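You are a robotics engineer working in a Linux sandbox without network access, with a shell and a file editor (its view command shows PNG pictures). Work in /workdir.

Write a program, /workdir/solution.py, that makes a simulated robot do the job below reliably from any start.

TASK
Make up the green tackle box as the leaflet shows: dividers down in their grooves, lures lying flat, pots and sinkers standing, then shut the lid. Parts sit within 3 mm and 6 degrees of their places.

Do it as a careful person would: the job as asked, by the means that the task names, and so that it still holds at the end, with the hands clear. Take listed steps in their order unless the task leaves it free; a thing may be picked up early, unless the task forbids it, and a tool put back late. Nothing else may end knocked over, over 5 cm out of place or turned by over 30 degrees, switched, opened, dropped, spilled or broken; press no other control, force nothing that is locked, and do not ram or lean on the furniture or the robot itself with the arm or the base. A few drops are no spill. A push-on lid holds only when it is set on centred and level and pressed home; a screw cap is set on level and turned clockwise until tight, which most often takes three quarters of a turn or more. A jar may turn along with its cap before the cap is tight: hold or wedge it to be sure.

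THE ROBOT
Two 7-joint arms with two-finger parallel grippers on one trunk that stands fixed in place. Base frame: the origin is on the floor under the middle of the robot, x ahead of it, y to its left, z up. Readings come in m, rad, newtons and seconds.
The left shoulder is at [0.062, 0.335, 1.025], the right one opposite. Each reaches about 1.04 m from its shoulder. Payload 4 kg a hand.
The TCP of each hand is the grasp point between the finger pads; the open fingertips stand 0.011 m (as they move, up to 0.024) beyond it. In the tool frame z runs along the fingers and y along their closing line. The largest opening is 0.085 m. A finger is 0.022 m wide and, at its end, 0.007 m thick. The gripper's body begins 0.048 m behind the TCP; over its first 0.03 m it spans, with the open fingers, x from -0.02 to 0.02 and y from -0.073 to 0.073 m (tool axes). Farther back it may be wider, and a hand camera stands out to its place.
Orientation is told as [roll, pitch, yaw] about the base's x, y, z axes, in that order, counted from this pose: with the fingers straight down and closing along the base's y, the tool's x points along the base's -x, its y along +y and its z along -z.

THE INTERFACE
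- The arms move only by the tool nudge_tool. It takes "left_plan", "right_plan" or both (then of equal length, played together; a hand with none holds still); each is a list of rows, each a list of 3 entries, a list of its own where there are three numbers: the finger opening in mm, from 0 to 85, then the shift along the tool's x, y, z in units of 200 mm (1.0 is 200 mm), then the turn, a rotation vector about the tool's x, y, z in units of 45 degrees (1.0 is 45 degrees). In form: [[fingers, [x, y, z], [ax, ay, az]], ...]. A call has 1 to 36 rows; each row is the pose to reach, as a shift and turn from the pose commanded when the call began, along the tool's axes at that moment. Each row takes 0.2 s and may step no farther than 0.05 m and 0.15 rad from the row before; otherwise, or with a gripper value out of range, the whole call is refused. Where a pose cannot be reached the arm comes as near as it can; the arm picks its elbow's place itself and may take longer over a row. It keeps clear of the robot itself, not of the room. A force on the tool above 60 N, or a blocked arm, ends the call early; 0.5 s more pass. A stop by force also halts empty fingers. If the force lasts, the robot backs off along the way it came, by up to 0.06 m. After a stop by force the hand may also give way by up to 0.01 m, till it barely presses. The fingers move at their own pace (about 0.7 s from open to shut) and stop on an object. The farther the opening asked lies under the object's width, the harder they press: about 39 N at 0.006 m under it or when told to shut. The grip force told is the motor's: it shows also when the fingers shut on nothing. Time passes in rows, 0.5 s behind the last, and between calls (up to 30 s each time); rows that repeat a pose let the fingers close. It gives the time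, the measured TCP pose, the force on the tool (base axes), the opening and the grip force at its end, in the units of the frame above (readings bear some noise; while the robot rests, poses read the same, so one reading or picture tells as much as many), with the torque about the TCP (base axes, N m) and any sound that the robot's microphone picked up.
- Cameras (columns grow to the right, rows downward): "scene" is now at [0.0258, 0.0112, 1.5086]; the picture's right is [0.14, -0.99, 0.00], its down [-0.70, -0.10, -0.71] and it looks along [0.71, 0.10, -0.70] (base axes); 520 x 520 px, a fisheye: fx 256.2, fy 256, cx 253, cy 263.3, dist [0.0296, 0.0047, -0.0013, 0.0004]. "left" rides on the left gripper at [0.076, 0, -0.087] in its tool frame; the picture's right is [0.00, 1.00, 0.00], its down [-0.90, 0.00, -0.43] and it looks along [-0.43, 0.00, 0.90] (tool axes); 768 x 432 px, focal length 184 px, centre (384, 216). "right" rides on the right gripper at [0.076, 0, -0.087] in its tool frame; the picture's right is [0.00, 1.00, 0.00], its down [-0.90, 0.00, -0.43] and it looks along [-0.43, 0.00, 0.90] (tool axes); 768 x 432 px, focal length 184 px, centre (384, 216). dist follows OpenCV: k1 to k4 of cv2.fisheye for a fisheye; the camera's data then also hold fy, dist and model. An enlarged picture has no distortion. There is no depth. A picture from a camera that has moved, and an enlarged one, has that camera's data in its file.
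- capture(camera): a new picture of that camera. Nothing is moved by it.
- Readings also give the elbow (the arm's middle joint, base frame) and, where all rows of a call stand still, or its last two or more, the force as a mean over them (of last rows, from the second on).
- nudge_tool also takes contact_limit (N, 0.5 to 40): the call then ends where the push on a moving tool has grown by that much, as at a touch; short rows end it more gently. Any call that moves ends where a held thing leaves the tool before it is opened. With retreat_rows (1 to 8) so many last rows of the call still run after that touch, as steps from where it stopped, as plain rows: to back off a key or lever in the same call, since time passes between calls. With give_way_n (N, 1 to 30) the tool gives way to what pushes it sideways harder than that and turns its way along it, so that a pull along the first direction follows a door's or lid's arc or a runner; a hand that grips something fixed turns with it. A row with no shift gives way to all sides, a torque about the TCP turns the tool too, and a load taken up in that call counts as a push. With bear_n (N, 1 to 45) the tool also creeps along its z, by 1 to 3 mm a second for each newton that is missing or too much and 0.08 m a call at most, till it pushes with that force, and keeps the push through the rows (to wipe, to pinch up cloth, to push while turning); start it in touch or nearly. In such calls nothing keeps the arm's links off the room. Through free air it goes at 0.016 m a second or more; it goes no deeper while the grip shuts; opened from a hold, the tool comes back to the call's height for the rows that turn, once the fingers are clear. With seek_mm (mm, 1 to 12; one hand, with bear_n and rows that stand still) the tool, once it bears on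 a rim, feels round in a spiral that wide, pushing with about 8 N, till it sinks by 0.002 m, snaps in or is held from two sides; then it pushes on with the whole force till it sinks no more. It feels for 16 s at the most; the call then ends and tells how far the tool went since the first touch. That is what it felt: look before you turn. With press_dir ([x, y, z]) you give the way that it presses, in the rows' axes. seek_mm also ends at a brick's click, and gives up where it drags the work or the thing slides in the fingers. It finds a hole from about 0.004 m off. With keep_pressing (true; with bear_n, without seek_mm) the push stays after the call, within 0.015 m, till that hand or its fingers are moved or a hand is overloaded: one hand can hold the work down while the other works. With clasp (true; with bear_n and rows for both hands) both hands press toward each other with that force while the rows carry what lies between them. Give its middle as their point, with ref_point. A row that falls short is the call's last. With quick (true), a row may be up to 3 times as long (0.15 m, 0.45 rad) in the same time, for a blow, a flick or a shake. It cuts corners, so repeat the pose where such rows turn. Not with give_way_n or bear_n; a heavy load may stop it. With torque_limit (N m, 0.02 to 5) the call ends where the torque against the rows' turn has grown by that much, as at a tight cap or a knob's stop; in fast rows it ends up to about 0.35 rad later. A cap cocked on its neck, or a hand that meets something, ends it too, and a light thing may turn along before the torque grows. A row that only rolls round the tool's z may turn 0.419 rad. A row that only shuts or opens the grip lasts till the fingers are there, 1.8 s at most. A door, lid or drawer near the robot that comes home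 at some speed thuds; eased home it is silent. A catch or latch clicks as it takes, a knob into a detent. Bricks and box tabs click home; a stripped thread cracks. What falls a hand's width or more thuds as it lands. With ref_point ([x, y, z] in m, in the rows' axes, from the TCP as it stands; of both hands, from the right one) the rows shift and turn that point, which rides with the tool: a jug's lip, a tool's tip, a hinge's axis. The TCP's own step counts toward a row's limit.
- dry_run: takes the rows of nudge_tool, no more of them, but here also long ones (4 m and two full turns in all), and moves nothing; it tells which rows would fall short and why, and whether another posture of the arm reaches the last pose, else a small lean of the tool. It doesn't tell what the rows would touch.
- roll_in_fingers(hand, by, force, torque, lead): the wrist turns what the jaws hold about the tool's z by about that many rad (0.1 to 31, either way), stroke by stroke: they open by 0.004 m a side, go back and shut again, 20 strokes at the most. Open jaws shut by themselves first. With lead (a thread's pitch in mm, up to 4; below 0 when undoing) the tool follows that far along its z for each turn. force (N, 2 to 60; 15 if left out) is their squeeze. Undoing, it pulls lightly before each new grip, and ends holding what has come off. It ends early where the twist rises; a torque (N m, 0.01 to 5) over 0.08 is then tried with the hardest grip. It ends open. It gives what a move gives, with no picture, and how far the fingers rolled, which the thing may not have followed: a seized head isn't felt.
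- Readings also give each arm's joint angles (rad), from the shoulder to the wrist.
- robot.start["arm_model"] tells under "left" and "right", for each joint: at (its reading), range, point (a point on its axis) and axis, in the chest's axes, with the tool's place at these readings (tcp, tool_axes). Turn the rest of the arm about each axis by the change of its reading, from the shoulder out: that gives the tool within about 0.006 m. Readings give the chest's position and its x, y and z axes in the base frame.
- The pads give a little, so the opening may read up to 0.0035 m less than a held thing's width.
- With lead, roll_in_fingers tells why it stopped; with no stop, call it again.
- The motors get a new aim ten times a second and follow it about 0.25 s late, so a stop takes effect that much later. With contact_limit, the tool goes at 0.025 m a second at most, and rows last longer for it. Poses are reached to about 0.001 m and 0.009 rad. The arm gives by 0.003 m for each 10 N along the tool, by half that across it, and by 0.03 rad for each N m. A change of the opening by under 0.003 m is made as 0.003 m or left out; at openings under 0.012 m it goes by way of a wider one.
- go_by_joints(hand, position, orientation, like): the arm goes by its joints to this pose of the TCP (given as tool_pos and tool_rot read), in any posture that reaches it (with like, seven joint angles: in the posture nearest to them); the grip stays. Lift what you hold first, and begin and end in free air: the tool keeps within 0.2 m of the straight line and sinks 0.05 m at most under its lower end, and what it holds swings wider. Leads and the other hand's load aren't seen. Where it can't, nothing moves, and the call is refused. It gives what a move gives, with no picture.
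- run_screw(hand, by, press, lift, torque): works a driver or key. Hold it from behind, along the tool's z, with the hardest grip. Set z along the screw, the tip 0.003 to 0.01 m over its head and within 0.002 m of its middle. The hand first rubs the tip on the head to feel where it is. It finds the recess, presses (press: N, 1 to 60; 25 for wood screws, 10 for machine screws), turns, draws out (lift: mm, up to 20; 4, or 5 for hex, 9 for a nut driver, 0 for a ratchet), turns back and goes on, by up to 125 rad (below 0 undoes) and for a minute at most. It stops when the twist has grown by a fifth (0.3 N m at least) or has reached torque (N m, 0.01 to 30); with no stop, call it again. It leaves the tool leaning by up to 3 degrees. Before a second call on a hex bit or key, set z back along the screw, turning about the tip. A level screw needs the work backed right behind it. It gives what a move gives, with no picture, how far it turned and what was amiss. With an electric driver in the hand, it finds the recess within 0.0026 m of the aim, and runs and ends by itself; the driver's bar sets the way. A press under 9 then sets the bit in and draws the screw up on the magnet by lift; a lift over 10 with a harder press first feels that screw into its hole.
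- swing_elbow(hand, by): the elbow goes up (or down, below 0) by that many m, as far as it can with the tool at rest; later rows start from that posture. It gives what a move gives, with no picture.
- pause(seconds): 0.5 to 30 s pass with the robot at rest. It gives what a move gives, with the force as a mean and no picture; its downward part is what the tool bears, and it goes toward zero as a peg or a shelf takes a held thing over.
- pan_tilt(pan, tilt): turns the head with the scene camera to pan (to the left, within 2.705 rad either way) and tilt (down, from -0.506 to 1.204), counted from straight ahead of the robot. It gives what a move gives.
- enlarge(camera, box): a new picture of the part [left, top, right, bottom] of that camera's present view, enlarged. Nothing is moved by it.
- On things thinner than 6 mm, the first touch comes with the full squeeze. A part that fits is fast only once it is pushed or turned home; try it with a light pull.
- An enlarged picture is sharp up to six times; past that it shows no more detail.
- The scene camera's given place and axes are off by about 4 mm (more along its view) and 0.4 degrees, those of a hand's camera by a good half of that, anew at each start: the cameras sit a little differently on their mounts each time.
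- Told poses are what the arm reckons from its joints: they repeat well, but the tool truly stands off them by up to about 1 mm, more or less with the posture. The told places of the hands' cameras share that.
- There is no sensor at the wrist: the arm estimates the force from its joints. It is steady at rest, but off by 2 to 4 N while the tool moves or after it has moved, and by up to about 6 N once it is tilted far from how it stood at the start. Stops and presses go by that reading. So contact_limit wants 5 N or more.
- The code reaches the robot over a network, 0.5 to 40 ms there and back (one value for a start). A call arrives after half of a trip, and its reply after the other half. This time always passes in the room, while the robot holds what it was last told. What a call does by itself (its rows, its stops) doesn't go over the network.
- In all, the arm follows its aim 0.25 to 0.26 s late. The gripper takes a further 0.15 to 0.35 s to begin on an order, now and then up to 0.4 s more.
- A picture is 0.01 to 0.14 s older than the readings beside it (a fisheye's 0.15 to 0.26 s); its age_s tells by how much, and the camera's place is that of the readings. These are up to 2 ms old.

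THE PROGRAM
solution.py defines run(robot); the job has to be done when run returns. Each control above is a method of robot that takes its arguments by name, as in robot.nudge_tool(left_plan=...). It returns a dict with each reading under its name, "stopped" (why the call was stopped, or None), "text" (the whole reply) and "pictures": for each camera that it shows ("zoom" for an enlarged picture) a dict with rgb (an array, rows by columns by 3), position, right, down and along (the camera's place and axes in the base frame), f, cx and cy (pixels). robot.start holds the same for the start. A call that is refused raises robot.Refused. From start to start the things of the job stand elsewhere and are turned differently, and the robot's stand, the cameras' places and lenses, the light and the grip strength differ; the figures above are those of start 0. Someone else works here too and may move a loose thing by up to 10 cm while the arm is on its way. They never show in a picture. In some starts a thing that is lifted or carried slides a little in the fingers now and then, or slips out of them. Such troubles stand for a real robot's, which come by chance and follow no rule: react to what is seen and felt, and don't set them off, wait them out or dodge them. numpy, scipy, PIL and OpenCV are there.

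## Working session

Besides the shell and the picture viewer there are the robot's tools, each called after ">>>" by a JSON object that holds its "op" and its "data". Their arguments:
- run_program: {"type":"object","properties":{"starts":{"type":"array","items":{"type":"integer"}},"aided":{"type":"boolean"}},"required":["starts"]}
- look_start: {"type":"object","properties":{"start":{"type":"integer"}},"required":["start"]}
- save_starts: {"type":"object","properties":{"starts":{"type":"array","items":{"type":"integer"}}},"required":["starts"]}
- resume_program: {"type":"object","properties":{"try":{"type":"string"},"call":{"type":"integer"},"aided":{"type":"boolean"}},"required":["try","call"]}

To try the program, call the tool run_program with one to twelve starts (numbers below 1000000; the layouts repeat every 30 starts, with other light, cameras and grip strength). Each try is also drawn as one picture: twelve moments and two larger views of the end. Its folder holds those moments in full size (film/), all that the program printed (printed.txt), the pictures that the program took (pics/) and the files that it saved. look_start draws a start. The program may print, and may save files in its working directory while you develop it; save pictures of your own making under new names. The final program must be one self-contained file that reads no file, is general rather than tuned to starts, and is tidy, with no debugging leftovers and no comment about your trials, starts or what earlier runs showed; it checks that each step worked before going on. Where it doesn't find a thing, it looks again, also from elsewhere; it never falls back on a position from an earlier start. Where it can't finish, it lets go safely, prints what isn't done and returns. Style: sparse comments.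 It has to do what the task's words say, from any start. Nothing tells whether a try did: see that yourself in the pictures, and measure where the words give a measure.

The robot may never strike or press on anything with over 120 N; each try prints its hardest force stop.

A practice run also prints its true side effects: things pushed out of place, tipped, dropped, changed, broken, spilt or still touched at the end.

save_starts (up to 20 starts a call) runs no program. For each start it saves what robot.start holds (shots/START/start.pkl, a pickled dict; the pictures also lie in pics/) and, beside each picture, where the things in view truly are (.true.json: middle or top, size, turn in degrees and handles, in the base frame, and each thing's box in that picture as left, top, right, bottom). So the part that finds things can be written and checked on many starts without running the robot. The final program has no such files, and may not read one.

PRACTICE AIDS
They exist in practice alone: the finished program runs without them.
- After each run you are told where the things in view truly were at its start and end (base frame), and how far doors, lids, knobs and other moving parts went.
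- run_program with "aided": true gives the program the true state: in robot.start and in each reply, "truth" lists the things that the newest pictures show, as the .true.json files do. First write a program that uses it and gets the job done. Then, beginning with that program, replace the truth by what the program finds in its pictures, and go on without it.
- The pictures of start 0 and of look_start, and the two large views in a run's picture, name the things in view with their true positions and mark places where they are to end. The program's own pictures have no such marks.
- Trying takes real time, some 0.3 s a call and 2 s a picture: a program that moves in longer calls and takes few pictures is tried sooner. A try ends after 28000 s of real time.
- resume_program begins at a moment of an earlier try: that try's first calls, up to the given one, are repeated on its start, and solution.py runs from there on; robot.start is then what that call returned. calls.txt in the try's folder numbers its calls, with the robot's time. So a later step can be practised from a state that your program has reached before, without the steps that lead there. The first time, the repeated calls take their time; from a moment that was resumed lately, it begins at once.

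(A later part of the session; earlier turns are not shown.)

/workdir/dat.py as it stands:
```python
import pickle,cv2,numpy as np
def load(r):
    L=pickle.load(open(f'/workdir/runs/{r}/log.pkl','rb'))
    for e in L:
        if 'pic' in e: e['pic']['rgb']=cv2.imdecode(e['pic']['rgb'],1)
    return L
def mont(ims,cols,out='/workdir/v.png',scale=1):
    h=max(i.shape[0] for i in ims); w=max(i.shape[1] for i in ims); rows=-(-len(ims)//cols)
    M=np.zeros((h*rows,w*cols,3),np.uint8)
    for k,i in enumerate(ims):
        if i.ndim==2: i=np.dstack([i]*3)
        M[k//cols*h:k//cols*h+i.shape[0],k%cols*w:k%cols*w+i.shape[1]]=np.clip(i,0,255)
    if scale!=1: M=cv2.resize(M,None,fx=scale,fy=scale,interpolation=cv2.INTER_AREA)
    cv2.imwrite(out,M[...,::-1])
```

```bash
cd /workdir; cat src/c_see.py src/cc_find.py src/d_rig.py
```

```text
# ---------------------------------------------------------------- pictures

class View:
    """A picture without distortion, and the camera that took it."""

    def __init__(self, picture, camera=None, blockers=()):
        self.rgb, self.blockers = picture["rgb"], np.reshape(blockers, (-1, 16))
        self.f, self.centre = picture["f"], np.array([picture["cx"], picture["cy"]]) - 0.5
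        if camera is None:
            camera = pose(picture["position"], np.array([picture[k] for k in ("right", "down", "along")]).T)
        self.camera = camera
        self.log = cv2.GaussianBlur(np.log(self.rgb.astype(np.float32) + 12), (0, 0), 0.8)

    @property
    def eye(self):
        return self.camera[:3, 3]

    def project(self, points):
        local = (points - self.eye) @ self.camera[:3, :3]
        return self.centre + self.f * local[..., :2] / np.maximum(local[..., 2:], 1e-3)

    def inside(self, pixels, border=2):
        return ((pixels > border) & (pixels < np.array(self.rgb.shape[1::-1]) - 1 - border)).all(-1)

    def sample(self, pixels):
        return cv2.remap(self.log, pixels.astype(np.float32), None, cv2.INTER_LINEAR,
                         borderMode=cv2.BORDER_REPLICATE)


class Map:
    """Pictures laid out flat on a level plane, in logarithmic colours; rows run along x."""

    STEP = 1.25 * MM

    def __init__(self, views, z, low=(0.12, -0.62), high=(1.0, 0.70)):
        self.low, self.z = np.array(low), z
        xs, ys = (np.arange(a, b, self.STEP) for a, b in zip(low, high))
        self.points = grid(xs, ys, [z]).reshape(len(xs), len(ys), 3)
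        self.log = np.zeros(self.points.shape, np.float32)
        total = np.zeros(self.points.shape[:2], np.float32)
        for view in views:
            pixels = view.project(self.points)
            edge = np.minimum(pixels, np.array(view.rgb.shape[1::-1]) - 1 - pixels).min(2)
            weight = np.clip(edge / 30, 0, 1) ** 2
            self.log += view.sample(pixels) * weight[..., None]
            total += weight
        self.seen = total > 0.005
        self.log /= np.maximum(total, 1e-6)[..., None]

    def place(self, index):
        return self.low + np.asarray(index) * self.STEP

    def index(self, place):
        return (np.asarray(place)[..., :2] - self.low) / self.STEP


def outline(T, shape, view, blockers=(), spacing=5.0):
    """Visible points on the outlines of a shape's convex pieces, their outward normals and cues."""
    found = []
    for cloud, cue in shape:
        points = apply(T, cloud)
        pixels = view.project(points)
        ring = cv2.convexHull(pixels.astype(np.float32), returnPoints=False)[:, 0]
        ring = np.append(ring, ring[0])
        sides = np.diff(pixels[ring], axis=0)
        length = np.concatenate([[0], np.cumsum(np.linalg.norm(sides, axis=1))])
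        count = int(np.clip(length[-1] / spacing, 16, 120))
        at = np.interp((np.arange(count) + 0.5) / count * length[-1], length, np.arange(len(ring)))
        k, part = np.minimum(at.astype(int), len(sides) - 1), at[:, None] % 1
        found.append(np.hstack([points[ring[k]] * (1 - part) + points[ring[k + 1]] * part,
                                unit(sides[k, ::-1] * [1, -1]), np.tile(cue, (count, 1))]))
    found = np.vstack(found)
    found = found[view.inside(view.project(found[:, :3]))]
    found = found[~hidden(view.eye, found[:, :3], np.vstack([view.blockers, *blockers]))]
    return found[:, :3], found[:, 3:5], found[:, 5:]


def edge_profiles(T, sights, moves, blockers, span):
    """Edge strength across the outline, and how far each move carries each outline point (pixels)."""
    parts = []
    for view, shape in sights:
        points, normals, cues = outline(T, shape, view, blockers)
        pixels = view.project(points)
        steps = moves[:, None, :3] + np.cross(moves[:, None, 3:], points - T[:3, 3])
        J = ((view.project(points + 1e-3 * steps) - pixels) * normals).sum(2).T * 1e3
        parts.append((view, pixels, normals, cues, J))
    J = np.vstack([part[4] for part in parts])
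    if len(J) < 8:
        return None, None
    half = int(min(np.linalg.norm(J, axis=1).max() * span * 1.3, 150)) + 6
    across = np.arange(-half - 1, half + 2)
    strengths = []
    for view, pixels, normals, cues, _ in parts:
        if len(pixels):
            colours = view.sample(pixels[:, None] + normals[:, None] * across[:, None])
            drop = colours[:, :-2] - colours[:, 2:]
            strengths.append(np.where(cues.any(1)[:, None], (drop * cues[:, None]).sum(2), np.abs(drop).mean(2)))
    return np.vstack(strengths), J


def fit(T, sights, moves, blockers=()):
    """Moves T, within about one of each of the moves, until each (view, shape) of sights agrees.

    A move is a shift and a turn about T's origin. Returns the pose and the share of its outline seen.
    """
    moves, random = np.array(moves, float), np.random.default_rng(0)
    total = np.zeros(len(moves))
    for span in (1.0, 0.25, 0, 0, 0):
        strength, J = edge_profiles(T, sights, moves, blockers, span)
        if strength is None:
            return T, 0.0
        half, rows = strength.shape[1] // 2, np.arange(len(J))
        crest = strength >= ndimage.maximum_filter1d(strength, 3)
        score = np.maximum(strength - 0.015, 0) * crest
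        score = score / (score + 0.04)
        if span:
            best, radius = np.zeros((1, len(moves))), span
            pace = np.median(np.linalg.norm(J, axis=1))
            while radius == span or radius * pace > 1.5:
                near = ndimage.maximum_filter1d(score, 2 * int(max(1, radius * pace / 7)) + 1)
                tries = best[random.integers(len(best), size=1500)]
                tries = np.vstack([best, tries + radius * random.uniform(-1, 1, tries.shape)])
                columns = np.clip(np.rint(tries @ J.T).astype(int) + half, 0, 2 * half)
                value = near[rows, columns].mean(1) - 0.01 * ((total + tries) ** 2).sum(1)
                best, radius = tries[np.argsort(-value)[:12]], radius / 2.5
            step = best[0]
        else:
            at = half - 3 + np.argmax(score[:, half - 3:half + 4] * np.hanning(13)[3:10], axis=1)
            before, here, after = (strength[rows, at + k] for k in (-1, 0, 1))
            miss = at - half + np.clip((after - before) / np.maximum(4 * here - 2 * before - 2 * after, 1e-6), -0.5, 0.5)
            weight = score[rows, at] / (1 + (miss / 1.2) ** 2)
            step = np.linalg.solve((J.T * weight) @ J + 4 * np.eye(len(moves)), (J.T * weight) @ miss - 4 * total)
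        total += step
        twist = step @ moves
        T = pose(T[:3, 3] + twist[:3], turn(twist[3:]) @ T[:3, :3])
    return T, float((score[rows, at] / (1 + (miss / 2.5) ** 4)).mean())


def shifts(size, *directions):
    return [np.concatenate([d * size, np.zeros(3)]) for d in directions]


def turns(size, *axes):
    return [np.concatenate([np.zeros(3), a * size]) for a in axes]


# ---------------------------------------------------------------- finding things

def patches(mask, least, most):
    """Middle, long axis' heading and cells of each patch whose area lies between so many square mm."""
    labels, _ = ndimage.label(mask)
    found = []
    for number, window in enumerate(ndimage.find_objects(labels), 1):
        cells = np.argwhere(labels[window] == number) + [window[0].start, window[1].start]
        if least <= len(cells) * (Map.STEP / MM) ** 2 <= most:
            axis = np.linalg.eigh(np.cov(cells.T))[1][:, 1]
            found.append((cells.mean(0), np.arctan2(axis[1], axis[0]), cells))
    return found


def tidied(mask, close=0, opened=0):
    """The mask with gaps closed, then thin parts removed; sizes in mm."""
    mask = mask.astype(np.uint8)
    for operation, size in ((cv2.MORPH_CLOSE, close), (cv2.MORPH_OPEN, opened)):
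        size = 2 * int(size * MM / Map.STEP / 2) + 1
        mask = cv2.morphologyEx(mask, operation, cv2.getStructuringElement(cv2.MORPH_ELLIPSE, (size, size)))
    return mask > 0


class Scan(Map):
    """A map of the table top, with colours told against the table's own grey."""

    def __init__(self, views, low=(0.12, -0.76), high=(1.0, 0.70)):
        super().__init__(views, TABLE, low, high)
        self.views, self.eye = views, views[0].eye
        self.free = self.seen.copy()
        for view in views:
            self.cover(view.blockers, 3)
        colours = self.log[self.free][::23]
        grey = colours[np.ptp(colours - np.median(colours.mean(1)), axis=1) < 0.3]
        middle = self.free & (np.abs(self.points[..., 0] - 0.52) < 0.13) & (np.abs(self.points[..., 1] + 0.05) < 0.45)
        colours = self.log - np.median(self.log[middle] if middle.sum() > 1e5 else grey if len(grey) else colours, axis=0)
        self.light = colours.mean(2)
        red, yellow = colours[..., 0] - colours[..., 1:].mean(2), 0.866 * (colours[..., 1] - colours[..., 2])
        self.chroma, self.hue = np.hypot(red, yellow), np.arctan2(yellow, red) / DEG
        small = np.clip(128 + 100 * self.light[::2, ::2], 0, 255).astype(np.uint8)
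        self.local = self.light - (cv2.resize(cv2.medianBlur(small, 25), self.light.shape[::-1]) - 128.0) / 100

    def coloured(self, low, high, least):
        return ((self.hue - low) % 360 < high - low) & (self.chroma > least)

    def shadow(self, points, grow=0):
        """The cells that a convex body hides from the camera."""
        drop = np.maximum(self.eye[2] - points[:, 2:], 0.02)
        cells = self.index(self.eye + (points - self.eye) * (self.eye[2] - self.z) / drop)
        ring = cv2.convexHull(np.rint(cells[:, ::-1]).astype(np.int32))
        mask = cv2.fillConvexPoly(np.zeros(self.seen.shape, np.uint8), ring, 1)
        return cv2.polylines(mask, [ring], True, 1, 1 + int(2 * grow * MM / self.STEP)) > 0

    def cover(self, blocks, grow):
        for b in blocks:
            self.free &= ~self.shadow(b[:3] + (grid(*[(-1, 1)] * 3) * b[3:6]) @ b[6:15].reshape(3, 3).T, grow)

    def lifted(self, index, height):
        """The place of something that high which shows at this cell."""
        place = self.place(index)
        return place + (self.eye[:2] - place) * height / (self.eye[2] - self.z)

    def best_view(self, place):
        return min(self.views, key=lambda v: np.abs(v.project(place) / v.rgb.shape[1::-1] - 0.5).max())

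    def sights(self, T, shape):
        return [(self.best_view(T[:3, 3]), shape)]

    def table_edges(self):
        """The x of the table's front edge and the y of the wall at its left."""
        light = cv2.GaussianBlur(self.light, (0, 0), 1)
        (i0, j0), (i1, j1) = self.index([[0.47, -0.45], [0.62, 0.42]]).astype(int)
        ahead = np.quantile(light[4:i0, j0:j1] - light[:i0 - 4, j0:j1], 0.3, axis=1)
        beside = np.quantile(light[i0:i1, j1:], 0.3, axis=0)
        front = np.flatnonzero(ahead > 0.45 * ahead.max()).max(initial=0)
        wall = np.append(np.flatnonzero(beside > 0.2), len(beside))[0]
        return self.place((front + 2, j1 + wall))

    def cards(self):
        """Poses of the two leaflets that stand on the table, each at the middle of its foot."""
        light = cv2.GaussianBlur(self.light, (0, 0), 1)
        behind = np.roll(light, -3, 0)
        plain = (self.chroma < 0.14) & (light < 0.25) & (np.abs(self.local) < 0.25)
        foot = np.clip((behind - np.roll(light, 2, 0) - 0.03) / 0.1, 0, 1) * (behind > 0.03)
        foot *= np.roll(ndimage.uniform_filter1d(plain.astype(np.float32), 16, axis=0), 12, 0) ** 2
        foot = np.where(self.seen, ndimage.maximum_filter1d(foot, 3, axis=0) * self.free, 0.3).astype(np.float32)
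        foot[:int(self.index([0.55, 0])[0])] = 0
        width, slopes, scores = int(CARD_SIZE[0] * MM / self.STEP), np.arange(-0.24, 0.24, 0.008), []
        window = np.concatenate([np.full(40, -0.25 / 40), np.full(width, 1 / width), np.full(40, -0.25 / 40)])
        for slope in slopes:
            lean = np.float32([[1, 0, 0], [slope, 1, -slope * foot.shape[1] / 2]])
            level = cv2.warpAffine(foot, lean, foot.shape[::-1], flags=cv2.INTER_LINEAR | cv2.WARP_INVERSE_MAP)
            scores.append(cv2.filter2D(level, -1, window[None], borderType=cv2.BORDER_CONSTANT)[::2, ::4])
        scores, found = np.array(scores), []
        while len(found) < 2 and scores.max() > 0.25:
            k, row, column = np.array(np.unravel_index(scores.argmax(), scores.shape)) * [1, 2, 4]
            scores[:, :, max(0, (column - width) // 4):(column + width) // 4] = 0
            T = flat_pose(*self.place((row + slopes[k] * (column - foot.shape[1] / 2), column)), -np.arctan(slopes[k]))
            found.append(fit(T, [(view, CARD_SHAPE) for view in self.views],
                             shifts(6 * MM, X) + shifts(40 * MM, T[:3, 1]) + turns(1.5 * DEG, Z))[0])
        return found

    def box(self):
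        """Pose and lid angle of the box, or None."""
        green = tidied(self.coloured(100, 150, 0.11) & self.free, 12, 30)
        found = []
        for _, _, cells in patches(green, 15000, 70000):
            middle, sides, angle = cv2.minAreaRect(cells.astype(np.float32))
            for quarter in (0, 2) if sides[0] > sides[1] else (1, 3):
                T = flat_pose(*self.lifted(middle, 17 * MM), (angle + 90 * quarter) * DEG)
                T, quality = fit(T, [(view, BOX_SHAPE) for view in self.views], shifts(18 * MM, X, Y) + turns(8 * DEG, Z))
                opened, seen = find_lid(T, self.views, np.arange(95, 150, 12) * DEG)
                found.append((quality + seen, T, opened))
        quality, T, opened = max(found, key=lambda f: f[0], default=(0, None, None))
        return (T, opened) if quality > 0.6 else None

    def rack(self):
        """The rack's pose, or None."""
        wood = tidied(self.coloured(5, 65, 0.15) & self.free, 12, 16)
        found = [(None, 0.3)]
        for middle, heading, cells in patches(wood, 4000, 20000):
            T = flat_pose(*self.lifted(middle, 12 * MM), heading)
            found.append(fit(T, self.sights(T, RACK_SHAPE), shifts(25 * MM, T[:3, 0]) + shifts(12 * MM, T[:3, 1])
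                             + turns(8 * DEG, Z)))
        return max(found, key=lambda f: f[1])[0]

    def evidence(self, kind):
        if kind is SINKER:
            return (self.local < -0.13) & (self.chroma < 0.25)
        if kind is POPPER:
            return (self.local > 0.2) & (self.chroma < 0.14) & (self.light > 0.25) | self.coloured(*RED.hue, 0.3)
        if kind is DIVIDER:
            return self.coloured(*kind.hue, 0.1) & (self.chroma < 0.45) & (self.light > 0.1)
        return self.coloured(*kind.hue, 0.2 if kind.round else 0.3)

    def things(self, kind, count, doubts=()):
        """The likeliest things of a kind; each is then covered, so that it isn't found twice."""
        marked = self.evidence(kind) & self.free
        least, most, opened = {"divider": (600, 2600, 9), "lure": (200, 2600, 5), "pot": (50, 1300, 2.5),
                               "sinker": (50, 900, 5)}[kind.form]
        found = []
        for middle, heading, cells in patches(tidied(marked, 5, opened), least, most):
            poses = [] if kind is DIVIDER else [flat_pose(*self.lifted(middle, kind.height * 0.6), heading + a)
                                                 for a in ((0,) if kind.round else (0, np.pi))]
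            if kind.fallen is not None:
                poses += [flat_pose(*self.lifted(middle, kind.width / 2 * MM), heading + a * DEG) @ kind.fallen
                          for a in (range(0, 360, 90) if kind.round else (90,))]
            tried = []
            for T in poses:
                thing = Thing(kind, T)
                thing.T, thing.quality = refit(thing, self.best_view(thing.place), 12 * MM, 25 * DEG)
                inside = self.shadow(apply(thing.T, kind.shape[0][0]))
                overlap = (marked & inside).sum() / max((inside & self.free).sum(), 0.4 * inside.sum(), len(cells))
                thing.quality *= min(1, 0.35 + overlap) * (1 if thing.upright or not kind.round else 0.85)
                tried.append(thing)
            found.append(max(tried, key=lambda thing: thing.quality))
        kept = []
        for thing in sorted(found, key=lambda thing: -thing.quality):
            others = [other.place for other in kept] + [place for sort, place in doubts if sort is kind]
            if len(kept) < count and thing.quality > 0.25 and all(np.linalg.norm(thing.place - p) > 0.02 for p in others):
                kept.append(thing)
                self.free &= ~self.shadow(apply(thing.T, kind.cloud), 5)
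        return kept


def refit(thing, view, reach, spin, blockers=(), rise=0):
    """Fits a thing that rests on something level."""
    moves = shifts(reach, X, Y) + (shifts(rise, Z) if rise else [])
    if not (thing.kind.round and thing.upright):
        moves += turns(spin, Z)
    return fit(thing.T, [(view, thing.kind.shape)], moves, blockers)


def find_lid(box, views, angles):
    """The lid's angle, and the share of its outline seen there."""
    T, quality = max((fit(lid_pose(box, angle), [(view, LID_SHAPE) for view in views],
                          turns(7 * DEG, box[:3, 0]) + shifts(MM, X, Y)) for angle in angles), key=lambda f: f[1])
    local = inverse(box) @ T
    return np.arctan2(local[1, 2], local[1, 1]), quality


# ---------------------------------------------------------------- the robot

class Trouble(Exception):
    """A step didn't go as planned."""


def finger_lines(opening):
    """Sharp edges of both fingers, in the tool's frame."""
    lines = np.array([[(11, 1.6, -33), (11, 1.6, -6)], [(11, 6.7, -32), (11, 6.7, -14)],
                      [(-11, 0.1, -28), (-11, 0.1, -7)], [(7.5, 9.2, -6.7), (7.5, 11, -6.7)],
                      [(11, 0.6, -3), (11, 6, -3)]]) + [0, opening / 2, tip_depth(opening)]
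    return [(line * [1, s, 1] * MM, ANY) for s in (-1, 1) for line in lines]


class Rig:
    """Moves the arms and takes pictures."""

    def __init__(self, robot):
        self.robot, self.now = robot, robot.start
        self.chains = {hand: Chain(robot.start, hand) for hand in HANDS}
        self.asked = {hand: min(85.0, self.width(hand)) for hand in HANDS}
        self.mounts = {hand: inverse(self.tool(hand)) @ View(robot.start["pictures"][hand]).camera for hand in HANDS}
        self.head = None

    def tool(self, hand):
        return pose(self.now[hand + "_tool_pos"],
                    Rotation.from_euler("xyz", self.now[hand + "_tool_rot"]).as_matrix() @ DOWN)

    def joints(self, hand):
        return np.array(self.now[hand + "_joint angles"])

    def width(self, hand):
        return self.now[hand + "_width"] / MM

    def eye(self, hand):
        return (self.tool(hand) @ self.mounts[hand])[:3, 3]

    def follow(self, hand, poses, **options):
        """One row for each pose; returns why the call was stopped, if it was."""
        steps = inverse(self.tool(hand)) @ np.array(poses)
        rows = [[float(self.asked[hand]), (step[:3, 3] / 0.2).tolist(),
                 (Rotation.from_matrix(step[:3, :3]).as_rotvec() / (45 * DEG)).tolist()] for step in steps]
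        self.now = self.robot.nudge_tool(**{hand + "_plan": rows}, **options)
        return self.now["stopped"]

    def slide(self, hand, T, stride=0.02, **options):
        start = self.tool(hand)
        way, spin = T[:3, 3] - start[:3, 3], Rotation.from_matrix(T[:3, :3] @ start[:3, :3].T).as_rotvec()
        rows = int(min(36, 1 + max(np.linalg.norm(way) / stride, np.linalg.norm(spin) / 0.12)))
        return self.follow(hand, [pose(start[:3, 3] + way * s, turn(spin * s) @ start[:3, :3])
                                  for s in np.arange(1, rows + 1) / rows], **options)

    def settle(self, hand, T, within=0.3 * MM):
        """Slides to T and works off what friction in the joints leaves over."""
        for _ in range(5):
            miss = apply(self.tool(hand), Z * 0.024) - apply(T, Z * 0.024)
            if np.linalg.norm(miss * [1, 1, 0.5]) < within and apart(self.tool(hand), T)[1] < 0.5 * DEG:
                return
            if self.slide(hand, T):
                raise Trouble(self.now["stopped"])
        if apart(self.tool(hand), T)[0] > 2 * MM:
            raise Trouble("the arm falls short")

    def grip(self, hand, opening):
        self.asked[hand] = opening
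        self.follow(hand, [self.tool(hand)])
        return self.width(hand)

    def swing(self, hand, q):
        T = self.chains[hand].forward(q)[0][0]
        try:
            self.now = self.robot.go_by_joints(
                hand=hand, position=T[:3, 3].tolist(), like=q.tolist(),
                orientation=Rotation.from_matrix(T[:3, :3] @ DOWN).as_euler("xyz").tolist())
        except self.robot.Refused as refusal:
            raise Trouble(str(refusal))
        if self.now["stopped"]:
            raise Trouble(self.now["stopped"])

    def look(self, hand, points):
        """The hand camera's picture of the part of its view that holds the points."""
        camera = self.tool(hand) @ self.mounts[hand]
        local = apply(inverse(camera), points)
        size = np.array([768, 432])
        pixels = np.clip(size / 2 + 183.5 * local[:, :2] / np.maximum(local[:, 2:], 0.01), 0, size)
        half = size * np.clip((np.ptp(pixels, axis=0) / size).max() / 2, 1 / 12, 0.49)
        middle = np.clip((pixels.min(0) + pixels.max(0)) / 2, half, size - half)
        reply = self.robot.enlarge(camera=hand, box=np.rint([middle - half, middle + half]).astype(int).ravel().tolist())
        return View(reply["pictures"]["zoom"], camera, placed(self.tool(hand), gripper(self.width(hand))))

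    def calibrate(self, hand):
        """Finds how the hand's camera sits on its mount, from where it sees the fingers."""
        sights, mount = [], self.mounts[hand]
        for opening in (85, 20):
            width = self.grip(hand, opening)
            view = self.look(hand, apply(self.tool(hand), corners((-11, 11), (-width / 2 - 22, width / 2 + 22), (-20, 30))))
            view.camera, view.blockers = mount, view.blockers[:0]
            sights.append((view, finger_lines(width)))
        moves = shifts(7 * MM, mount[:3, 0], mount[:3, 1]) + shifts(12 * MM, mount[:3, 2])
        T, _ = fit(pose(), sights, moves)
        T, quality = fit(T, sights, [move / 5 for move in moves] + turns(0.1 * DEG, X, Y) + turns(0.4 * DEG, Z))
        if quality > 0.5:
            self.mounts[hand] = inverse(T) @ mount
        return quality > 0.5

    def overlook(self, place, half):
        """The scene camera's picture of what lies round a place."""
        if self.head is None:
            self.now = self.robot.pan_tilt(pan=0.0, tilt=0.9)
            self.head = self.robot.capture(camera="scene")["pictures"]["scene"]
        head = self.head
        x, y, z = (np.dot(place - head["position"], head[k]) for k in ("right", "down", "along"))
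        angle = np.arctan2(np.hypot(x, y), z)
        middle = [head["cx"], head["cy"]] + unit(np.array([x, y])) * head["f"] * angle * (1 + head["dist"][0] * angle ** 2)
        box = np.clip(np.rint([middle - half, middle + half]), 0, len(head["rgb"]))
        return View(self.robot.enlarge(camera="scene", box=box.astype(int).ravel().tolist())["pictures"]["zoom"])
```

```bash
cd /workdir; cat src/e_plan.py src/f_job.py; cat exp/dev.py exp/x.py exp/lid.py
```

```text
# ---------------------------------------------------------------- planning

SINKER_DROP = 6.3 * MM


class World:
    """What stands where. Packed parts are kept by their place in the leaflet, in the box's frame."""

    def __init__(self):
        self.front = self.wall = self.box = self.lid = self.rack = None
        self.cards, self.loose, self.packed = [], [], {}

    def room(self):
        front, wall, top = self.front / MM, self.wall / MM, TABLE / MM
        back = max([front + 630] + [card[0, 3] / MM + 170 for card in self.cards])
        return np.vstack([block((front, back), (-1200, wall), (top - 40, top)),
                          block((-500, 1500), (wall, wall + 300), (0, 2500), 12),
                          block((back, back + 300), (-1500, 1500), (0, 2500), 12),
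                          block((-150, 147), (-600, 600), (0, 900), 8), block((-60, 70), (-60, 60), (0, 1600), 20)]
                         + [placed(card, CARD_BODY) for card in self.cards])

    def things(self, without=None):
        packed = [Thing(LEAFLET[k][0], self.box @ T) for k, T in self.packed.items()]
        return [thing for thing in self.loose + packed if thing is not without]

    def parts(self, without=None):
        return np.vstack([placed(self.box, BOX_BODY)] + ([] if self.rack is None else [placed(self.rack, RACK_BODY)])
                         + [placed(thing.T, thing.kind.body) for thing in self.things(without)])

    def blocks(self, without=None, lid=True):
        return np.vstack([self.room(), self.parts(without), placed(lid_pose(self.box, self.lid), LID_BODY)[:2 * lid]])

    def screens(self, without=None):
        """The blocks that can't be seen through."""
        return np.vstack([self.parts(without), placed(lid_pose(self.box, self.lid), LID_OPAQUE)])

    def seat(self, slot):
        _, row, number = LEAFLET[slot]
        return self.box @ pose(np.array([groove(number), row * ROW, FLOOR]) * MM)

    def releases(self, slot):
        """The poses in which a part may be let go at its seat."""
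        kind = LEAFLET[slot][0]
        return spun(shifted(self.seat(slot), Z * SINKER_DROP * (kind is SINKER)), 5 if kind.form == "pot" else 180)


class Hold:
    """A way to hold a part: the tool's pose in the part's frame, and the openings (mm) that go with it."""

    def __init__(self, kind, pitch, point, bite=0.0, heading=0, price=0.0):
        self.pitch, self.price = pitch, price + (pitch / 30) ** 2 + 0.01 * max(0, -pitch)
        self.wide, self.shut, self.loose = {"divider": (18, 0, 9), "sinker": (32, 8, 18), "pot": (46, 24, 30),
                                            "lure": (kind.width + 20, kind.width - 4, kind.width + 2)}[kind.form]
        corner = 0 if bite else -11 * np.clip(pitch / 45, -1, 1)
        rot = turn(Z * heading * DEG) @ turn(Y * pitch * DEG) @ DOWN
        self.tool = pose((np.array(point) - rot @ [corner, 0, tip_depth(kind.width) - bite]) * MM, rot)


def holds(kind):
    if kind is DIVIDER:
        return [Hold(kind, pitch, (0, 0, 29.5), 13 - abs(pitch) / 15, 90) for pitch in (0, 12, -12, 25, -25, 40, -40)]
    if kind is SINKER:
        return [Hold(kind, 45, (0, 0, 13.5))] + [Hold(kind, pitch, (0, 0, 8)) for pitch in (0, 25, -25, 45, -42)]
    if kind.round:
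        return [Hold(kind, pitch, (0, 0, 19 - abs(pitch) / 30)) for pitch in (0, 12, -12, 25, -25, 40, -40)]
    return [Hold(kind, pitch, (12 * (kind is not CRANK), 0, 4.5), heading=heading)
            for pitch in (0, 12, -12, 25, -25, 40, -40) for heading in (0, 180)]


def spun(T, step):
    return T @ np.array([pose(rot=turn(Z * a * DEG)) for a in np.arange(0, 360, step)])


class Stance:
    """One end of a move: the part's pose, the way up from it and the arm's posture up there."""

    def __init__(self, price, T, lift, q):
        self.price, self.T, self.lift, self.q = price, T, lift, q


class Planner:
    SWIVELS = np.array([0, 0.35, -0.35, 0.7, -0.7, 1.1, -1.1])

    def __init__(self, rig, world):
        self.rig, self.world = rig, world

    def other_arm(self, hand, parked=False):
        other = HANDS[hand == "left"]
        T, links = self.rig.chains[other].links(PARKED if parked else self.rig.joints(other))
        return np.vstack([links[0], placed(T[0], block((-70, 70), (-70, 70), (-240, 25), 25))])

    def postures(self, hand, paths, fixed):
        """For each path of tool poses, the price and the first posture of the arm's best way along it."""
        chain, count = self.rig.chains[hand], len(self.SWIVELS)
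        swivel, q, first = np.tile(self.SWIVELS, len(paths)), None, None
        price, fixed = 0.4 * np.abs(swivel), np.vstack([fixed, self.other_arm(hand, parked=True)])
        for T in np.repeat(paths, count, axis=0).transpose(1, 0, 2, 3):
            before = q
            q, sound = chain.solve(T, swivel, q)
            first = q if first is None else first
            gap = clearance(chain.links(q)[1], fixed)
            sound &= (gap > 0) & (np.abs(q[:, 6]) < 2.85) & (np.abs(q[:, 5]) > 0.25) & (q[:, 3] > 0.3)
            if before is not None:
                sound &= np.abs(q - before).max(1) < 1
            strain = 6 * np.maximum(0, 0.75 - q[:, 3]) + 2 * np.maximum(0, 0.6 - np.abs(q[:, 5])) + 0.05 * q[:, 6] ** 2
            price += np.where(sound, strain + 60 * (0.03 - gap), np.inf) / paths.shape[1]
        best = price.reshape(-1, count).argmin(1) + count * np.arange(len(paths))
        return price[best], first[best]

    def stances(self, kind, hold, poses, opening, without, slanted):
        """Each hand's best stance for a part that rests at one of the poses."""
        fixed = self.world.blocks(without)
        tools, lifts = poses @ hold.tool, np.tile(0.07 * Z, (len(poses), 1))
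        extra = np.zeros(len(poses))
        if slanted and hold.pitch:
            poses, tools = np.tile(poses, (2, 1, 1)), np.tile(tools, (2, 1, 1))
            lifts, extra = np.vstack([lifts, -0.11 * tools[:len(lifts), :3, 2]]), np.append(extra, extra + 1)
        paths = np.repeat(tools[:, None], 5, axis=1)
        paths[..., :3, 3] += lifts[:, None] * np.array([1, 0.7, 0.4, 0.15, 0])[:, None]
        gap = np.minimum(clearance(placed(paths, gripper(opening)).reshape(len(paths), -1, 16), fixed[1:]),
                         clearance(placed(tools, gripper(kind.width)), fixed[:1]) * 20)
        load = placed(paths[:, :2] @ inverse(hold.tool), kind.body).reshape(len(paths), -1, 16)
        free = np.flatnonzero((gap > 0.2 * MM) & (clearance(load, fixed) > 0))
        found = {}
        for hand in HANDS if len(free) else ():
            price, q = self.postures(hand, paths[free][:, [0, -1]], fixed)
            price += extra[free] + 3 / (1 + gap[free] / MM) - 20 * gap[free]
            k = price.argmin()
            if np.isfinite(price[k]):
                found[hand] = Stance(price[k], poses[free[k]], lifts[free[k]], q[k])
        return found

    def move(self, thing, targets):
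        """The cheapest way to bring a thing to one of the poses: hand, hold and both stances; or None."""
        kind, found = thing.kind, []
        for hold in holds(kind)[:1 if kind is SINKER and targets[0, 2, 3] > TABLE + MM else None]:
            if any(price < hold.price for price, *_ in found):
                continue
            poses = spun(thing.T, 15 if kind.round else 180 if kind is DIVIDER else 360)
            picks = self.stances(kind, hold, poses, hold.wide, thing, True)
            puts = self.stances(kind, hold, targets, hold.loose, thing, False) if picks else {}
            found += [(hold.price + picks[hand].price + puts[hand].price, hand, hold, picks[hand], puts[hand])
                      for hand in HANDS if hand in picks and hand in puts]
        return min(found, key=lambda f: f[0], default=None)

    def clear_spots(self, thing):
        """Places to put a thing down for a new grip, the handiest first; each as a set of poses."""
        world = self.world
        if thing.kind is DIVIDER:
            slots = [world.rack @ slot for slot in RACK_SLOTS]
            taken = [other.T for other in world.loose]
            return [spun(T, 180) for T in sorted(slots, key=lambda T: np.linalg.norm(T[:2, 3] - [0.3, 0]))
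                    if all(apart(T, other)[0] > 0.015 for other in taken)]
        spots = grid(np.arange(world.front + 0.07, 0.64, 0.03), np.arange(-0.36, 0.37, 0.04), [TABLE + 0.02])
        gap = clearance(rods(spots, spots + 0.15 * Z, 0)[:, None], world.blocks()[1:], 0.11)
        price = np.linalg.norm(spots[:, :2] - [0.45, 0], axis=1) - 5 * gap
        return [spun(flat_pose(*spots[k, :2]), 30) for k in np.argsort(price)[:24:3] if gap[k] > 0.05]

    def relay(self, thing, targets):
        """A move to a place from which the thing can be brought to one of the targets, or None."""
        for spot in self.clear_spots(thing):
            first = self.move(thing, spot)
            if first:
                here, thing.T = thing.T, first[-1].T
                second = self.move(thing, targets)
                thing.T = here
                if second:
                    return first

    def route(self, hand, goal, load):
        """Postures that lead to the goal without touching anything; load is in the tool's frame."""
        chain, start = self.rig.chains[hand], self.rig.joints(hand)
        fixed = np.vstack([self.world.blocks(), self.other_arm(hand)])
        body = np.vstack([gripper(self.rig.width(hand)), *load])

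        def gap(a, b):
            T, links = chain.links(np.linspace(a, b, 2 + int(np.abs(a - b)[:6].max() / 0.03 + abs(a - b)[6] / 0.15)))
            return clearance(np.concatenate([links, placed(T, body)], 1), fixed).min()

        def detours(q):
            T = chain.forward(q)[0][0]
            backed, sound = chain.solve(shifted(T, -0.09 * T[:3, 2])[None], q[2], q[None])
            return [q, *backed[sound], *(q + np.outer([0.15, 0.35], [0, -1, 0, 0, 0, 0, 0])),
                    np.concatenate([q[:1] - 0.5 * q[2], PARKED[1:6], q[6:]])]

        def length(path):
            return sum(np.abs(b - a).max() + 0.5 for a, b in itertools.pairwise(path) if a is not b)

        paths = sorted(([start, a, b, goal] for a in detours(start) for b in detours(goal)), key=length)
        ends, best = (gap(start, start), gap(goal, goal)), (-np.inf, None)
        for path in paths:
            needed = np.minimum([ends[0], min(ends) if path[1] is start or path[2] is goal else 1, ends[1]], 0.025) - 3 * MM
            spare = min(gap(a, b) - least for (a, b), least in zip(itertools.pairwise(path), needed))
            best = max(best, (spare, path), key=lambda f: f[0])
            if spare >= 0:
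                break
        if best[0] < -0.015:
            raise Trouble("no free way for the arm")
        return [b for a, b in itertools.pairwise(best[1]) if a is not b]


# ---------------------------------------------------------------- the job

def around(T, kind, margin):
    low, high = kind.cloud.min(0) / MM - margin, kind.cloud.max(0) / MM + margin
    return apply(T, corners(*zip(low, high)))


class Job:
    def __init__(self, robot):
        self.rig, self.world = Rig(robot), World()
        self.planner = Planner(self.rig, self.world)
        self.held = None

    def travel(self, hand, goal):
        load = [placed(self.held.T, self.held.kind.body)] if self.held else []
        for q in self.planner.route(hand, goal, load):
            self.rig.swing(hand, q)

    def park(self, hand):
        q = np.append(PARKED[:6], np.clip(self.rig.joints(hand)[6], -1.6, 1.6))
        if np.abs(q - self.rig.joints(hand)).max() > 0.1:
            self.rig.swing(hand, q) if self.world.box is None else self.travel(hand, q)

    def survey(self):
        world = self.world
        views = [self.rig.overlook(np.array([x, y, TABLE]), half) for x, half in ((0.38, 64), (0.72, 56)) for y in (0.36, 0, -0.36)]
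        scan = Scan(views)
        world.front, world.wall = scan.table_edges()
        scan.free &= (scan.points[..., 0] > world.front) & (scan.points[..., 1] < world.wall - 0.01)
        world.cards = scan.cards()
        for card in world.cards:
            scan.cover(placed(card, CARD_BODY), 3)
        scan.free &= scan.points[..., 0] < max(card[0, 3] for card in world.cards) + 0.17
        world.box, world.lid = scan.box()
        scan.cover(placed(world.box, [block((-123, 123), (-61, 64), (0, RIM))]), 3)
        scan.cover(placed(lid_pose(world.box, world.lid), LID_OPAQUE), 2)
        world.rack = scan.rack()
        scan.cover(placed(world.rack, [block((-98, 98), (-28, 28), (0, 36))]), 3)
        world.loose = [Thing(DIVIDER, world.rack @ slot) for slot in RACK_SLOTS]
        for kind in KINDS[1:]:
            world.loose += scan.things(kind, 3 if kind is SINKER else 1)

    def see_thing(self, hand, thing, reach, spin):
        view = self.rig.look(hand, around(thing.T, thing.kind, reach / MM + 6))
        thing.T, thing.quality = refit(thing, view, reach, spin, [self.world.screens(thing), placed(thing.T, thing.kind.body)[:thing.kind is DIVIDER]])
        print("   see", thing.kind.name, round(thing.quality, 2))
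        if thing.quality < 0.35:
            raise Trouble("not there")

    def see_box(self, hand, reach):
        world = self.world
        view = self.rig.look(hand, apply(world.box, corners((-130, 130), (-68, 68), RIM)))
        blockers = [placed(self.rig.tool(hand) @ self.held.T, self.held.kind.body)] if self.held else []
        box, quality = fit(world.box, [(view, BOX_SHAPE)], shifts(reach, X, Y) + shifts(2 * MM, Z) + turns(reach * 6, Z), blockers)
        print("   box", np.round((inverse(world.box) @ box)[:3, 3] / MM, 1), round(quality, 2))
        if quality < 0.4:
            raise Trouble("box not there")
        world.box = box
        return quality

    def see_held(self, hand):
        held, tool = self.held, self.rig.tool(hand)
        view = self.rig.look(hand, around(tool @ held.T, held.kind, 8))
        x, y, z = tool[:3, :3].T
        T, quality = fit(tool @ held.T, [(view, held.kind.shape)], shifts(4 * MM, x, z) + shifts(MM, y) + turns(5 * DEG, y),
                         [placed(tool @ held.T, held.kind.body)[:held.kind is DIVIDER]])
        D = inverse(tool) @ T
        print("   held", np.round((D[:3, 3] - held.T[:3, 3]) / MM, 1), np.round(Rotation.from_matrix(D[:3, :3] @ held.T[:3, :3].T).as_rotvec() / DEG, 1), round(quality, 2))

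    def take(self, hand, thing, hold, stance):
        rig = self.rig
        self.park(HANDS[hand == "left"])
        thing.T = stance.T
        self.travel(hand, stance.q)
        rig.grip(hand, hold.wide)
        self.see_thing(hand, thing, 14 * MM, 12 * DEG)
        rig.slide(hand, shifted(thing.T @ hold.tool, 0.35 * stance.lift))
        self.see_thing(hand, thing, 3 * MM, 3 * DEG)
        rig.settle(hand, shifted(thing.T @ hold.tool, 0.3 * stance.lift), 0.6 * MM)
        if rig.slide(hand, thing.T @ hold.tool, 0.008, contact_limit=10):
            raise Trouble("something is in the fingers' way")
        rig.settle(hand, thing.T @ hold.tool, 0.5 * MM)
        width = rig.grip(hand, hold.shut)
        print("   grip", round(width, 1), rig.now[hand + "_grip_force"])
        self.world.loose.remove(thing)
        self.held = Thing(thing.kind, inverse(rig.tool(hand)) @ thing.T)
        self.see_held(hand)
        rig.slide(hand, shifted(rig.tool(hand), stance.lift))
        if rig.now["stopped"] or rig.width(hand) < hold.shut + 1:
            raise Trouble("lost")

    def put(self, hand, hold, stance, boxed):
        rig, world, kind = self.rig, self.world, self.held.kind
        local = inverse(world.box) @ stance.T
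        self.travel(hand, stance.q)

        def goal(above=0.0):
            return shifted(world.box @ local if boxed else stance.T, above * Z) @ inverse(self.held.T)

        if boxed:
            self.see_box(hand, 14 * MM)
        above = 0.034 - SINKER_DROP * (kind is SINKER) if boxed else 0.016
        rig.slide(hand, goal(above + 0.002))
        self.see_held(hand)
        if boxed:
            self.see_box(hand, 2 * MM)
        rig.settle(hand, goal(above))
        stop = rig.slide(hand, goal(-0.5 * MM), 0.008, contact_limit=7)
        print("   down", np.round(apply(inverse(world.box @ local if boxed else stance.T), apply(rig.tool(hand) @ self.held.T, np.zeros(3))) / MM, 1), stop, rig.now[hand + "_force"], rig.width(hand))
        print("   open", rig.grip(hand, hold.loose))
        self.held = None
        rig.slide(hand, shifted(rig.tool(hand), 0.025 * Z), 0.008)
        rig.slide(hand, shifted(rig.tool(hand), 0.045 * Z))
        return world.box @ local if boxed else stance.T

    def pack(self, slot):
        kind, world = LEAFLET[slot][0], self.world
        for _ in range(3):
            things, targets = [thing for thing in world.loose if thing.kind is kind], world.releases(slot)
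            moves = [(self.planner.move(thing, targets), thing) for thing in things]
            moves = [(move, thing) for move, thing in moves if move]
            boxed = bool(moves)
            (price, hand, hold, pick, put), thing = min(moves, key=lambda m: m[0][0]) if boxed else (self.planner.relay(things[0], targets), things[0])
            print(slot, kind.name, hand, hold.pitch, round(price, 1), "box" if boxed else "relay")
            self.rig.robot.tag = kind.name
            self.take(hand, thing, hold, pick)
            T = self.put(hand, hold, put, boxed)
            if boxed:
                T = shifted(T, -Z * SINKER_DROP * (kind is SINKER))
                seen = Thing(kind, T)
                self.see_thing(hand, seen, 5 * MM, 6 * DEG)
                print("   seen", np.round((inverse(world.box) @ seen.T - inverse(world.box) @ T)[:3, 3] / MM, 1))
                world.packed[slot] = inverse(world.box) @ T
                return
            world.loose.append(Thing(kind, T))

    def run(self):
        for hand in HANDS:
            self.park(hand)
            self.rig.calibrate(hand)
        self.survey()
        for slot in range(len(LEAFLET)):
            self.pack(slot)
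        for hand in HANDS:
            self.park(hand)


import pickle
LOG = []
class Spy:
    """dev only: keeps pictures with readings and truth"""
    def __init__(s, robot):
        s.r = robot; s.start = robot.start; s.Refused = robot.Refused; s.last = robot.start; s.tag = ''; s.truth = robot.start.get('truth'); s.n = 0
    def __getattr__(s, name):
        def call(**kw):
            r = getattr(s.r, name)(**kw); s.n += 1
            if r.get('truth'): s.truth = r['truth']
            if name in ('enlarge', 'capture'):
                p = dict(list(r['pictures'].values())[0]); p['rgb'] = cv2.imencode('.png', p['rgb'])[1]
                f = sys._getframe(1); chain = []
                while f and len(chain) < 4: chain.append(f.f_code.co_name); f = f.f_back
                LOG.append(dict(pic=p, cam=kw['camera'], tag=s.tag, by=chain[1:], n=s.n, read={k: v for k, v in s.last.items() if k not in ('pictures', 'text', 'truth', 'arm_model')}, truth=r.get('truth')))
            else:
                s.last = r
                extra = [l for l in r['text'].split('\n') if not l.startswith(('t:', 'left', 'right', 'chest', 'head', 'truth'))]
                if extra: print('   [%d %.0fs] %s' % (s.n, r['t'], ' | '.join(extra)[:200]))
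            return r
        return call
    def save(s): pickle.dump(LOG, open('log.pkl', 'wb'))
    def things(s, name): return [t for t in s.truth if name in t['name']]
import sys

_fit=fit
def fit(T, sights, moves, blockers=()):
    r=_fit(T, sights, moves, blockers)
    if LOG and LOG[-1]['cam']!='scene' and len(sights)==1:
        LOG[-1].setdefault('fits',[]).append(dict(T0=T,T=r[0],q=r[1],camera=sights[0][0].camera,moves=moves,blockers=blockers,shape=sights[0][1]))
    return r

_print=print; _out=open('log.txt','w')
def print(*a): _print(*a,file=_out,flush=True)

def report(robot, job):
    robot.capture(camera='scene'); tr=robot.truth
    t=robot.things('tackle')[0]; B=flat_pose(*t['centre'][:2],t['yaw']*DEG)
    B=job.world.box.copy(); B[:3,3]=[*t['centre'][:2],TABLE]
    out=[]
    for u in tr:
        p=apply(inverse(B),u['centre'])/MM
        if 'tackle' in u['name']: continue
        e=min([(p[:2]-[groove(n),r*ROW] for k,r,n in LEAFLET if k.name in u['name'])][0],key=np.linalg.norm)
        out.append(f"{u['name'].split()[1][:5]} {e[0]:.0f},{e[1]:.0f},z{p[2]:.0f},t{u['tilt']}"+(f",y{(u['yaw']-t['yaw']+90)%180-90:.0f}" if 'lure' in u['name'] else ''))
    print('END',' | '.join(out))
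def run(robot):
    robot=Spy(robot); job=Job(robot); rig=job.rig
    import traceback
    try:
        for hand in HANDS: job.park(hand); rig.calibrate(hand)
        job.survey()
        for slot in range(len(LEAFLET)):
            try: job.pack(slot)
            except (Trouble,TypeError,IndexError) as e:
                print('TROUBLE',slot,repr(e)[:80],[(rig.tool(h)[:3,3]).round(3) for h in HANDS]); job.held=None
                for h in HANDS:
                    if rig.tool(h)[2,3]<0.82: rig.grip(h,rig.width(h)+4); rig.slide(h,shifted(rig.tool(h),0.07*Z))
        for hand in HANDS: job.park(hand)
        report(robot,job)
    except Exception:
        print(traceback.format_exc())
    robot.save()

def run(robot):
    robot=Spy(robot); job=Job(robot); rig=job.rig; w=job.world; h='left'
    import traceback
    try:
        for hand in HANDS: job.park(hand); rig.calibrate(hand)
        job.survey()
        def tool(a,lean,op,flip):
            R=turn(X*lean*DEG)@turn(Z*flip*DEG)@DOWN
            edge=apply(lid_pose(np.eye(4),a*DEG),np.array([-60,-LID_LENGTH,1])*MM)
            side=np.interp(a,[70,100],[1,0.3])*(op/2-1.5)
            fwd=turn(X*lean*DEG)@Y
            return w.box@pose(edge+fwd*side*MM*np.interp(a,[80,100],[1,-0.0])-R[:,2]*(tip_depth(op)-np.interp(a,[10,60],[6,10]))*MM,R)
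        T=tool(125,0,30,0); c=rig.chains[h]
        p,q=job.planner.postures(h,np.array([[shifted(T,0.05*Z),T]]),w.room())
        job.travel(h,q[0]); rig.grip(h,30); job.see_box(h,14*MM)
        robot.tag='lid'; v=rig.look(h,apply(lid_pose(w.box,w.lid),corners((-130,130),(-135,0),0)))
        print(find_lid(w.box,[v],[w.lid]),w.lid)
        rig.slide(h,tool(125,0,30,0),0.008,contact_limit=8)
        for A in ((120,85),(80,40),(35,15),(12,6)):
            rig.follow(h,[tool(a,np.interp(a,[20,90],[25,0]),30,0) for a in np.linspace(*A,9)])
            print(A,rig.now[h+'_force']); robot.capture(camera=h); rig.overlook(w.box[:3,3],60)
        rig.slide(h,shifted(rig.tool(h),-0.012*w.box[:3,1]),0.002)
        robot.capture(camera=h); rig.overlook(w.box[:3,3],60)
        rig.slide(h,shifted(rig.tool(h),0.05*Z)); rig.grip(h,0)
        P=w.box@pose(np.array([0,-56,37+24.4])*MM,DOWN)
        rig.slide(h,shifted(P,0.03*Z)); robot.capture(camera=h)
        for f in (6,12,20,30,40):
            rig.slide(h,shifted(P,0.012*Z)); rig.slide(h,shifted(P,-0.02*Z),0.004,contact_limit=f)
            print(f,((inverse(w.box)@rig.tool(h))[:3,3]/MM-[0,0,24.4]).round(1),rig.now[h+'_force'])
        rig.slide(h,shifted(P,0.03*Z)); robot.capture(camera=h)
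        rig.slide(h,shifted(P,0.1*Z)); job.park(h); rig.overlook(w.box[:3,3],60)
    except Exception:
        print(traceback.format_exc())
    robot.save()
```

```bash
cd /workdir; ls runs | tail; ls runs/020*/ runs/020*/pics; cat runs/020*/log.txt; cat t6.py; cat t0.py; cat mont.py
```

```text
014_start48
014_start9
015_start9
016_start14
017_start14
018_start14
019_start13
019_start18
019_start48
020_start13
runs/020_start13/:
calls.txt
film
film.png
log.pkl
log.txt
pics
printed.txt
solution.py

runs/020_start13/pics:
000_left.json
000_left.png
000_right.json
000_right.png
000_scene.json
000_scene.png
003_zoom.json
003_zoom.png
006_zoom.json
006_zoom.png
009_zoom.json
009_zoom.png
012_zoom.json
012_zoom.png
014_scene.json
014_scene.png
015_zoom.json
015_zoom.png
016_zoom.json
016_zoom.png
017_zoom.json
017_zoom.png
018_zoom.json
018_zoom.png
019_zoom.json
019_zoom.png
020_zoom.json
020_zoom.png
024_zoom.json
024_zoom.png
025_zoom.json
025_zoom.png
029_left.json
029_left.png
030_zoom.json
030_zoom.png
032_left.json
032_left.png
033_zoom.json
033_zoom.png
035_left.json
035_left.png
036_zoom.json
036_zoom.png
039_left.json
039_left.png
040_zoom.json
040_zoom.png
042_left.json
042_left.png
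043_zoom.json
043_zoom.png
048_left.json
048_left.png
062_left.json
062_left.png
066_zoom.json
066_zoom.png
   box [-6.3 -3.1  0.4] 0.77
(np.float64(2.1835764155843664), 0.5364564671971387) 2.189736001381501
(120, 85) [0.0, 1.3, 0.3]
(80, 40) [1.0, 0.3, 0.3]
(35, 15) [1.0, 1.3, 0.8]
(12, 6) [0.0, 1.4, 0.9]
   [44 44s] stopped in row 6 (left hand): the force on the tool changed by as much as was asked; the commanded pose now lies on the row's line, as far along as the tool got
6 [  0.  -55.6  33.3] [0.5, -0.4, 2.2]
   [46 47s] stopped in row 7 (left hand): the force on the tool changed by as much as was asked; the commanded pose now lies on the row's line, as far along as the tool got
12 [  0.2 -55.5  33.5] [0.1, 0.4, 2.7]
   [48 50s] stopped in row 8 (left hand): the force on the tool changed by as much as was asked; the commanded pose now lies on the row's line, as far along as the tool got
20 [ -0.3 -56.3  33.7] [-0.8, 0.9, 3.0]
   [50 53s] stopped in row 8 (left hand): the force on the tool changed by as much as was asked; the commanded pose now lies on the row's line, as far along as the tool got
30 [  0.2 -56.5  33.8] [-1.7, 1.0, 2.5]
40 [  0.5 -55.8  33.2] [-8.0, 4.7, 29.6]
from t0 import *
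L=load(sys.argv[1]); sel=[(i,e) for i,e in enumerate(L) if any(k in e['tag'] for k in sys.argv[2].split(',')) and e['cam']!='scene' and (len(sys.argv)<6 or any(k in e['by'][1] for k in sys.argv[5].split(',')))]
a,b=int(sys.argv[3]),int(sys.argv[4])
ims=[]
for i,e in sel[a:b]:
    im=(255*(e['pic']['rgb']/255.)**0.8).astype(np.uint8)
    for f in e.get('fits',[])[-2:]:
        v=View(e['pic'],f['camera'],placed(toolpose(e['read'],e['cam']),gripper(e['read'][e['cam']+'_width']*1e3))); draw(v,[(f['T'],f['shape'])],f['blockers'],im)
    cv2.putText(im,f"{i} {e['by'][1]} "+' '.join('%.2f'%f['q'] for f in e.get('fits',[])[-2:]),(5,25),0,0.8,(255,255,0),2); ims.append(im)
mont(ims,3,scale=0.62)
import sys,glob,os,time
for p in sorted(glob.glob('/workdir/src/[a-z]*.py')): exec(compile(open(p).read(),p,'exec'))
from dat import *
import geo
def draw(view,items,blockers=(),im=None,k=1):
    im=cv2.resize(view.rgb,None,fx=k,fy=k,interpolation=cv2.INTER_CUBIC) if im is None else im
    for T,shape in items:
        P,N,_=outline(T,shape,view,blockers)
        for u in (view.project(P)+0.5)*k-0.5: cv2.circle(im,(int(u[0]*16),int(u[1]*16)),14,(255,0,255),-1,cv2.LINE_AA,4)
    return im
def crop(view,im,P,k=1,pad=20):
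    u=view.project(np.array(P).reshape(-1,3))*k; a=np.maximum(u.min(0)-pad,0).astype(int); b=(u.max(0)+pad).astype(int)
    return im[a[1]:b[1],a[0]:b[0]]
def tbox(truth):
    t=[t for t in truth if 'tackle' in t['name']][0]; return flat_pose(*t['centre'][:2],t['yaw']*DEG)
def diff(T,T0):
    D=inverse(T0)@T; return np.r_[D[:3,3]/MM,Rotation.from_matrix(D[:3,:3]).as_rotvec()/DEG].round(2)
np.set_printoptions(suppress=True,linewidth=200)
def toolpose(read,h): return pose(read[h+'_tool_pos'],Rotation.from_euler('xyz',read[h+'_tool_rot']).as_matrix()@DOWN)
def rectify(view,T,us,vs,k=10,step=2):
    # plane z=0 of T, mm grid
    U=np.arange(us[0],us[1],1/k); V=np.arange(vs[0],vs[1],1/k)
    P=apply(T,grid(V,U,[0])[:,[1,0,2]]*MM).reshape(len(V),len(U),3)
    im=cv2.remap(view.rgb,view.project(P).astype(np.float32),None,cv2.INTER_CUBIC)
    im=(255*(im/255.)**0.6).astype(np.uint8)
    for u in range(int(np.ceil(us[0]/step))*step,us[1],step):
        for v in range(int(np.ceil(vs[0]/step))*step,vs[1],step):
            cv2.circle(im,(int((u-us[0])*k),int((v-vs[0])*k)),1 if (u%10 or v%10) else 3,(255,0,0),-1)
    for u in range(int(np.ceil(us[0]/10))*10,us[1],10): cv2.putText(im,str(u),(int((u-us[0])*k),12),0,0.45,(0,0,255),1)
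    for v in range(int(np.ceil(vs[0]/10))*10,vs[1],10): cv2.putText(im,str(v),(0,int((v-vs[0])*k)),0,0.45,(0,0,255),1)
    return im
import sys
from PIL import Image
out,cols=sys.argv[1],int(sys.argv[2]); ims=[Image.open(f) for f in sys.argv[3:]]
w=max(i.width for i in ims);h=max(i.height for i in ims)
M=Image.new('RGB',(w*cols,h*((len(ims)+cols-1)//cols)))
for k,i in enumerate(ims): M.paste(i,(w*(k%cols),h*(k//cols)))
M.save(out)
```

```bash
cd /workdir; cat runs/020*/calls.txt | cut -c1-150 | sed -n 20,45p; P=runs/020_start13/pics; python mont.py v.png 2 $P/025_zoom.png $P/029_left.png $P/030_zoom.png $P/032_left.png
```

```text
20 23.2 s nudge_tool
21 23.3 s enlarge
22 23.4 s enlarge
23 26.1 s nudge_tool
24 28.5 s nudge_tool
25 28.5 s capture
26 28.6 s enlarge
27 30.9 s nudge_tool
28 30.9 s capture
29 31.0 s enlarge
30 33.4 s nudge_tool
31 33.4 s capture
32 33.5 s enlarge
33 35.8 s nudge_tool
34 35.9 s capture
35 35.9 s enlarge
36 37.7 s nudge_tool
37 37.7 s capture
38 37.7 s enlarge
39 38.9 s nudge_tool
40 40.0 s nudge_tool
41 41.4 s nudge_tool
42 41.4 s capture
43 42.2 s nudge_tool
44 43.9 s nudge_tool
45 44.7 s nudge_tool
```

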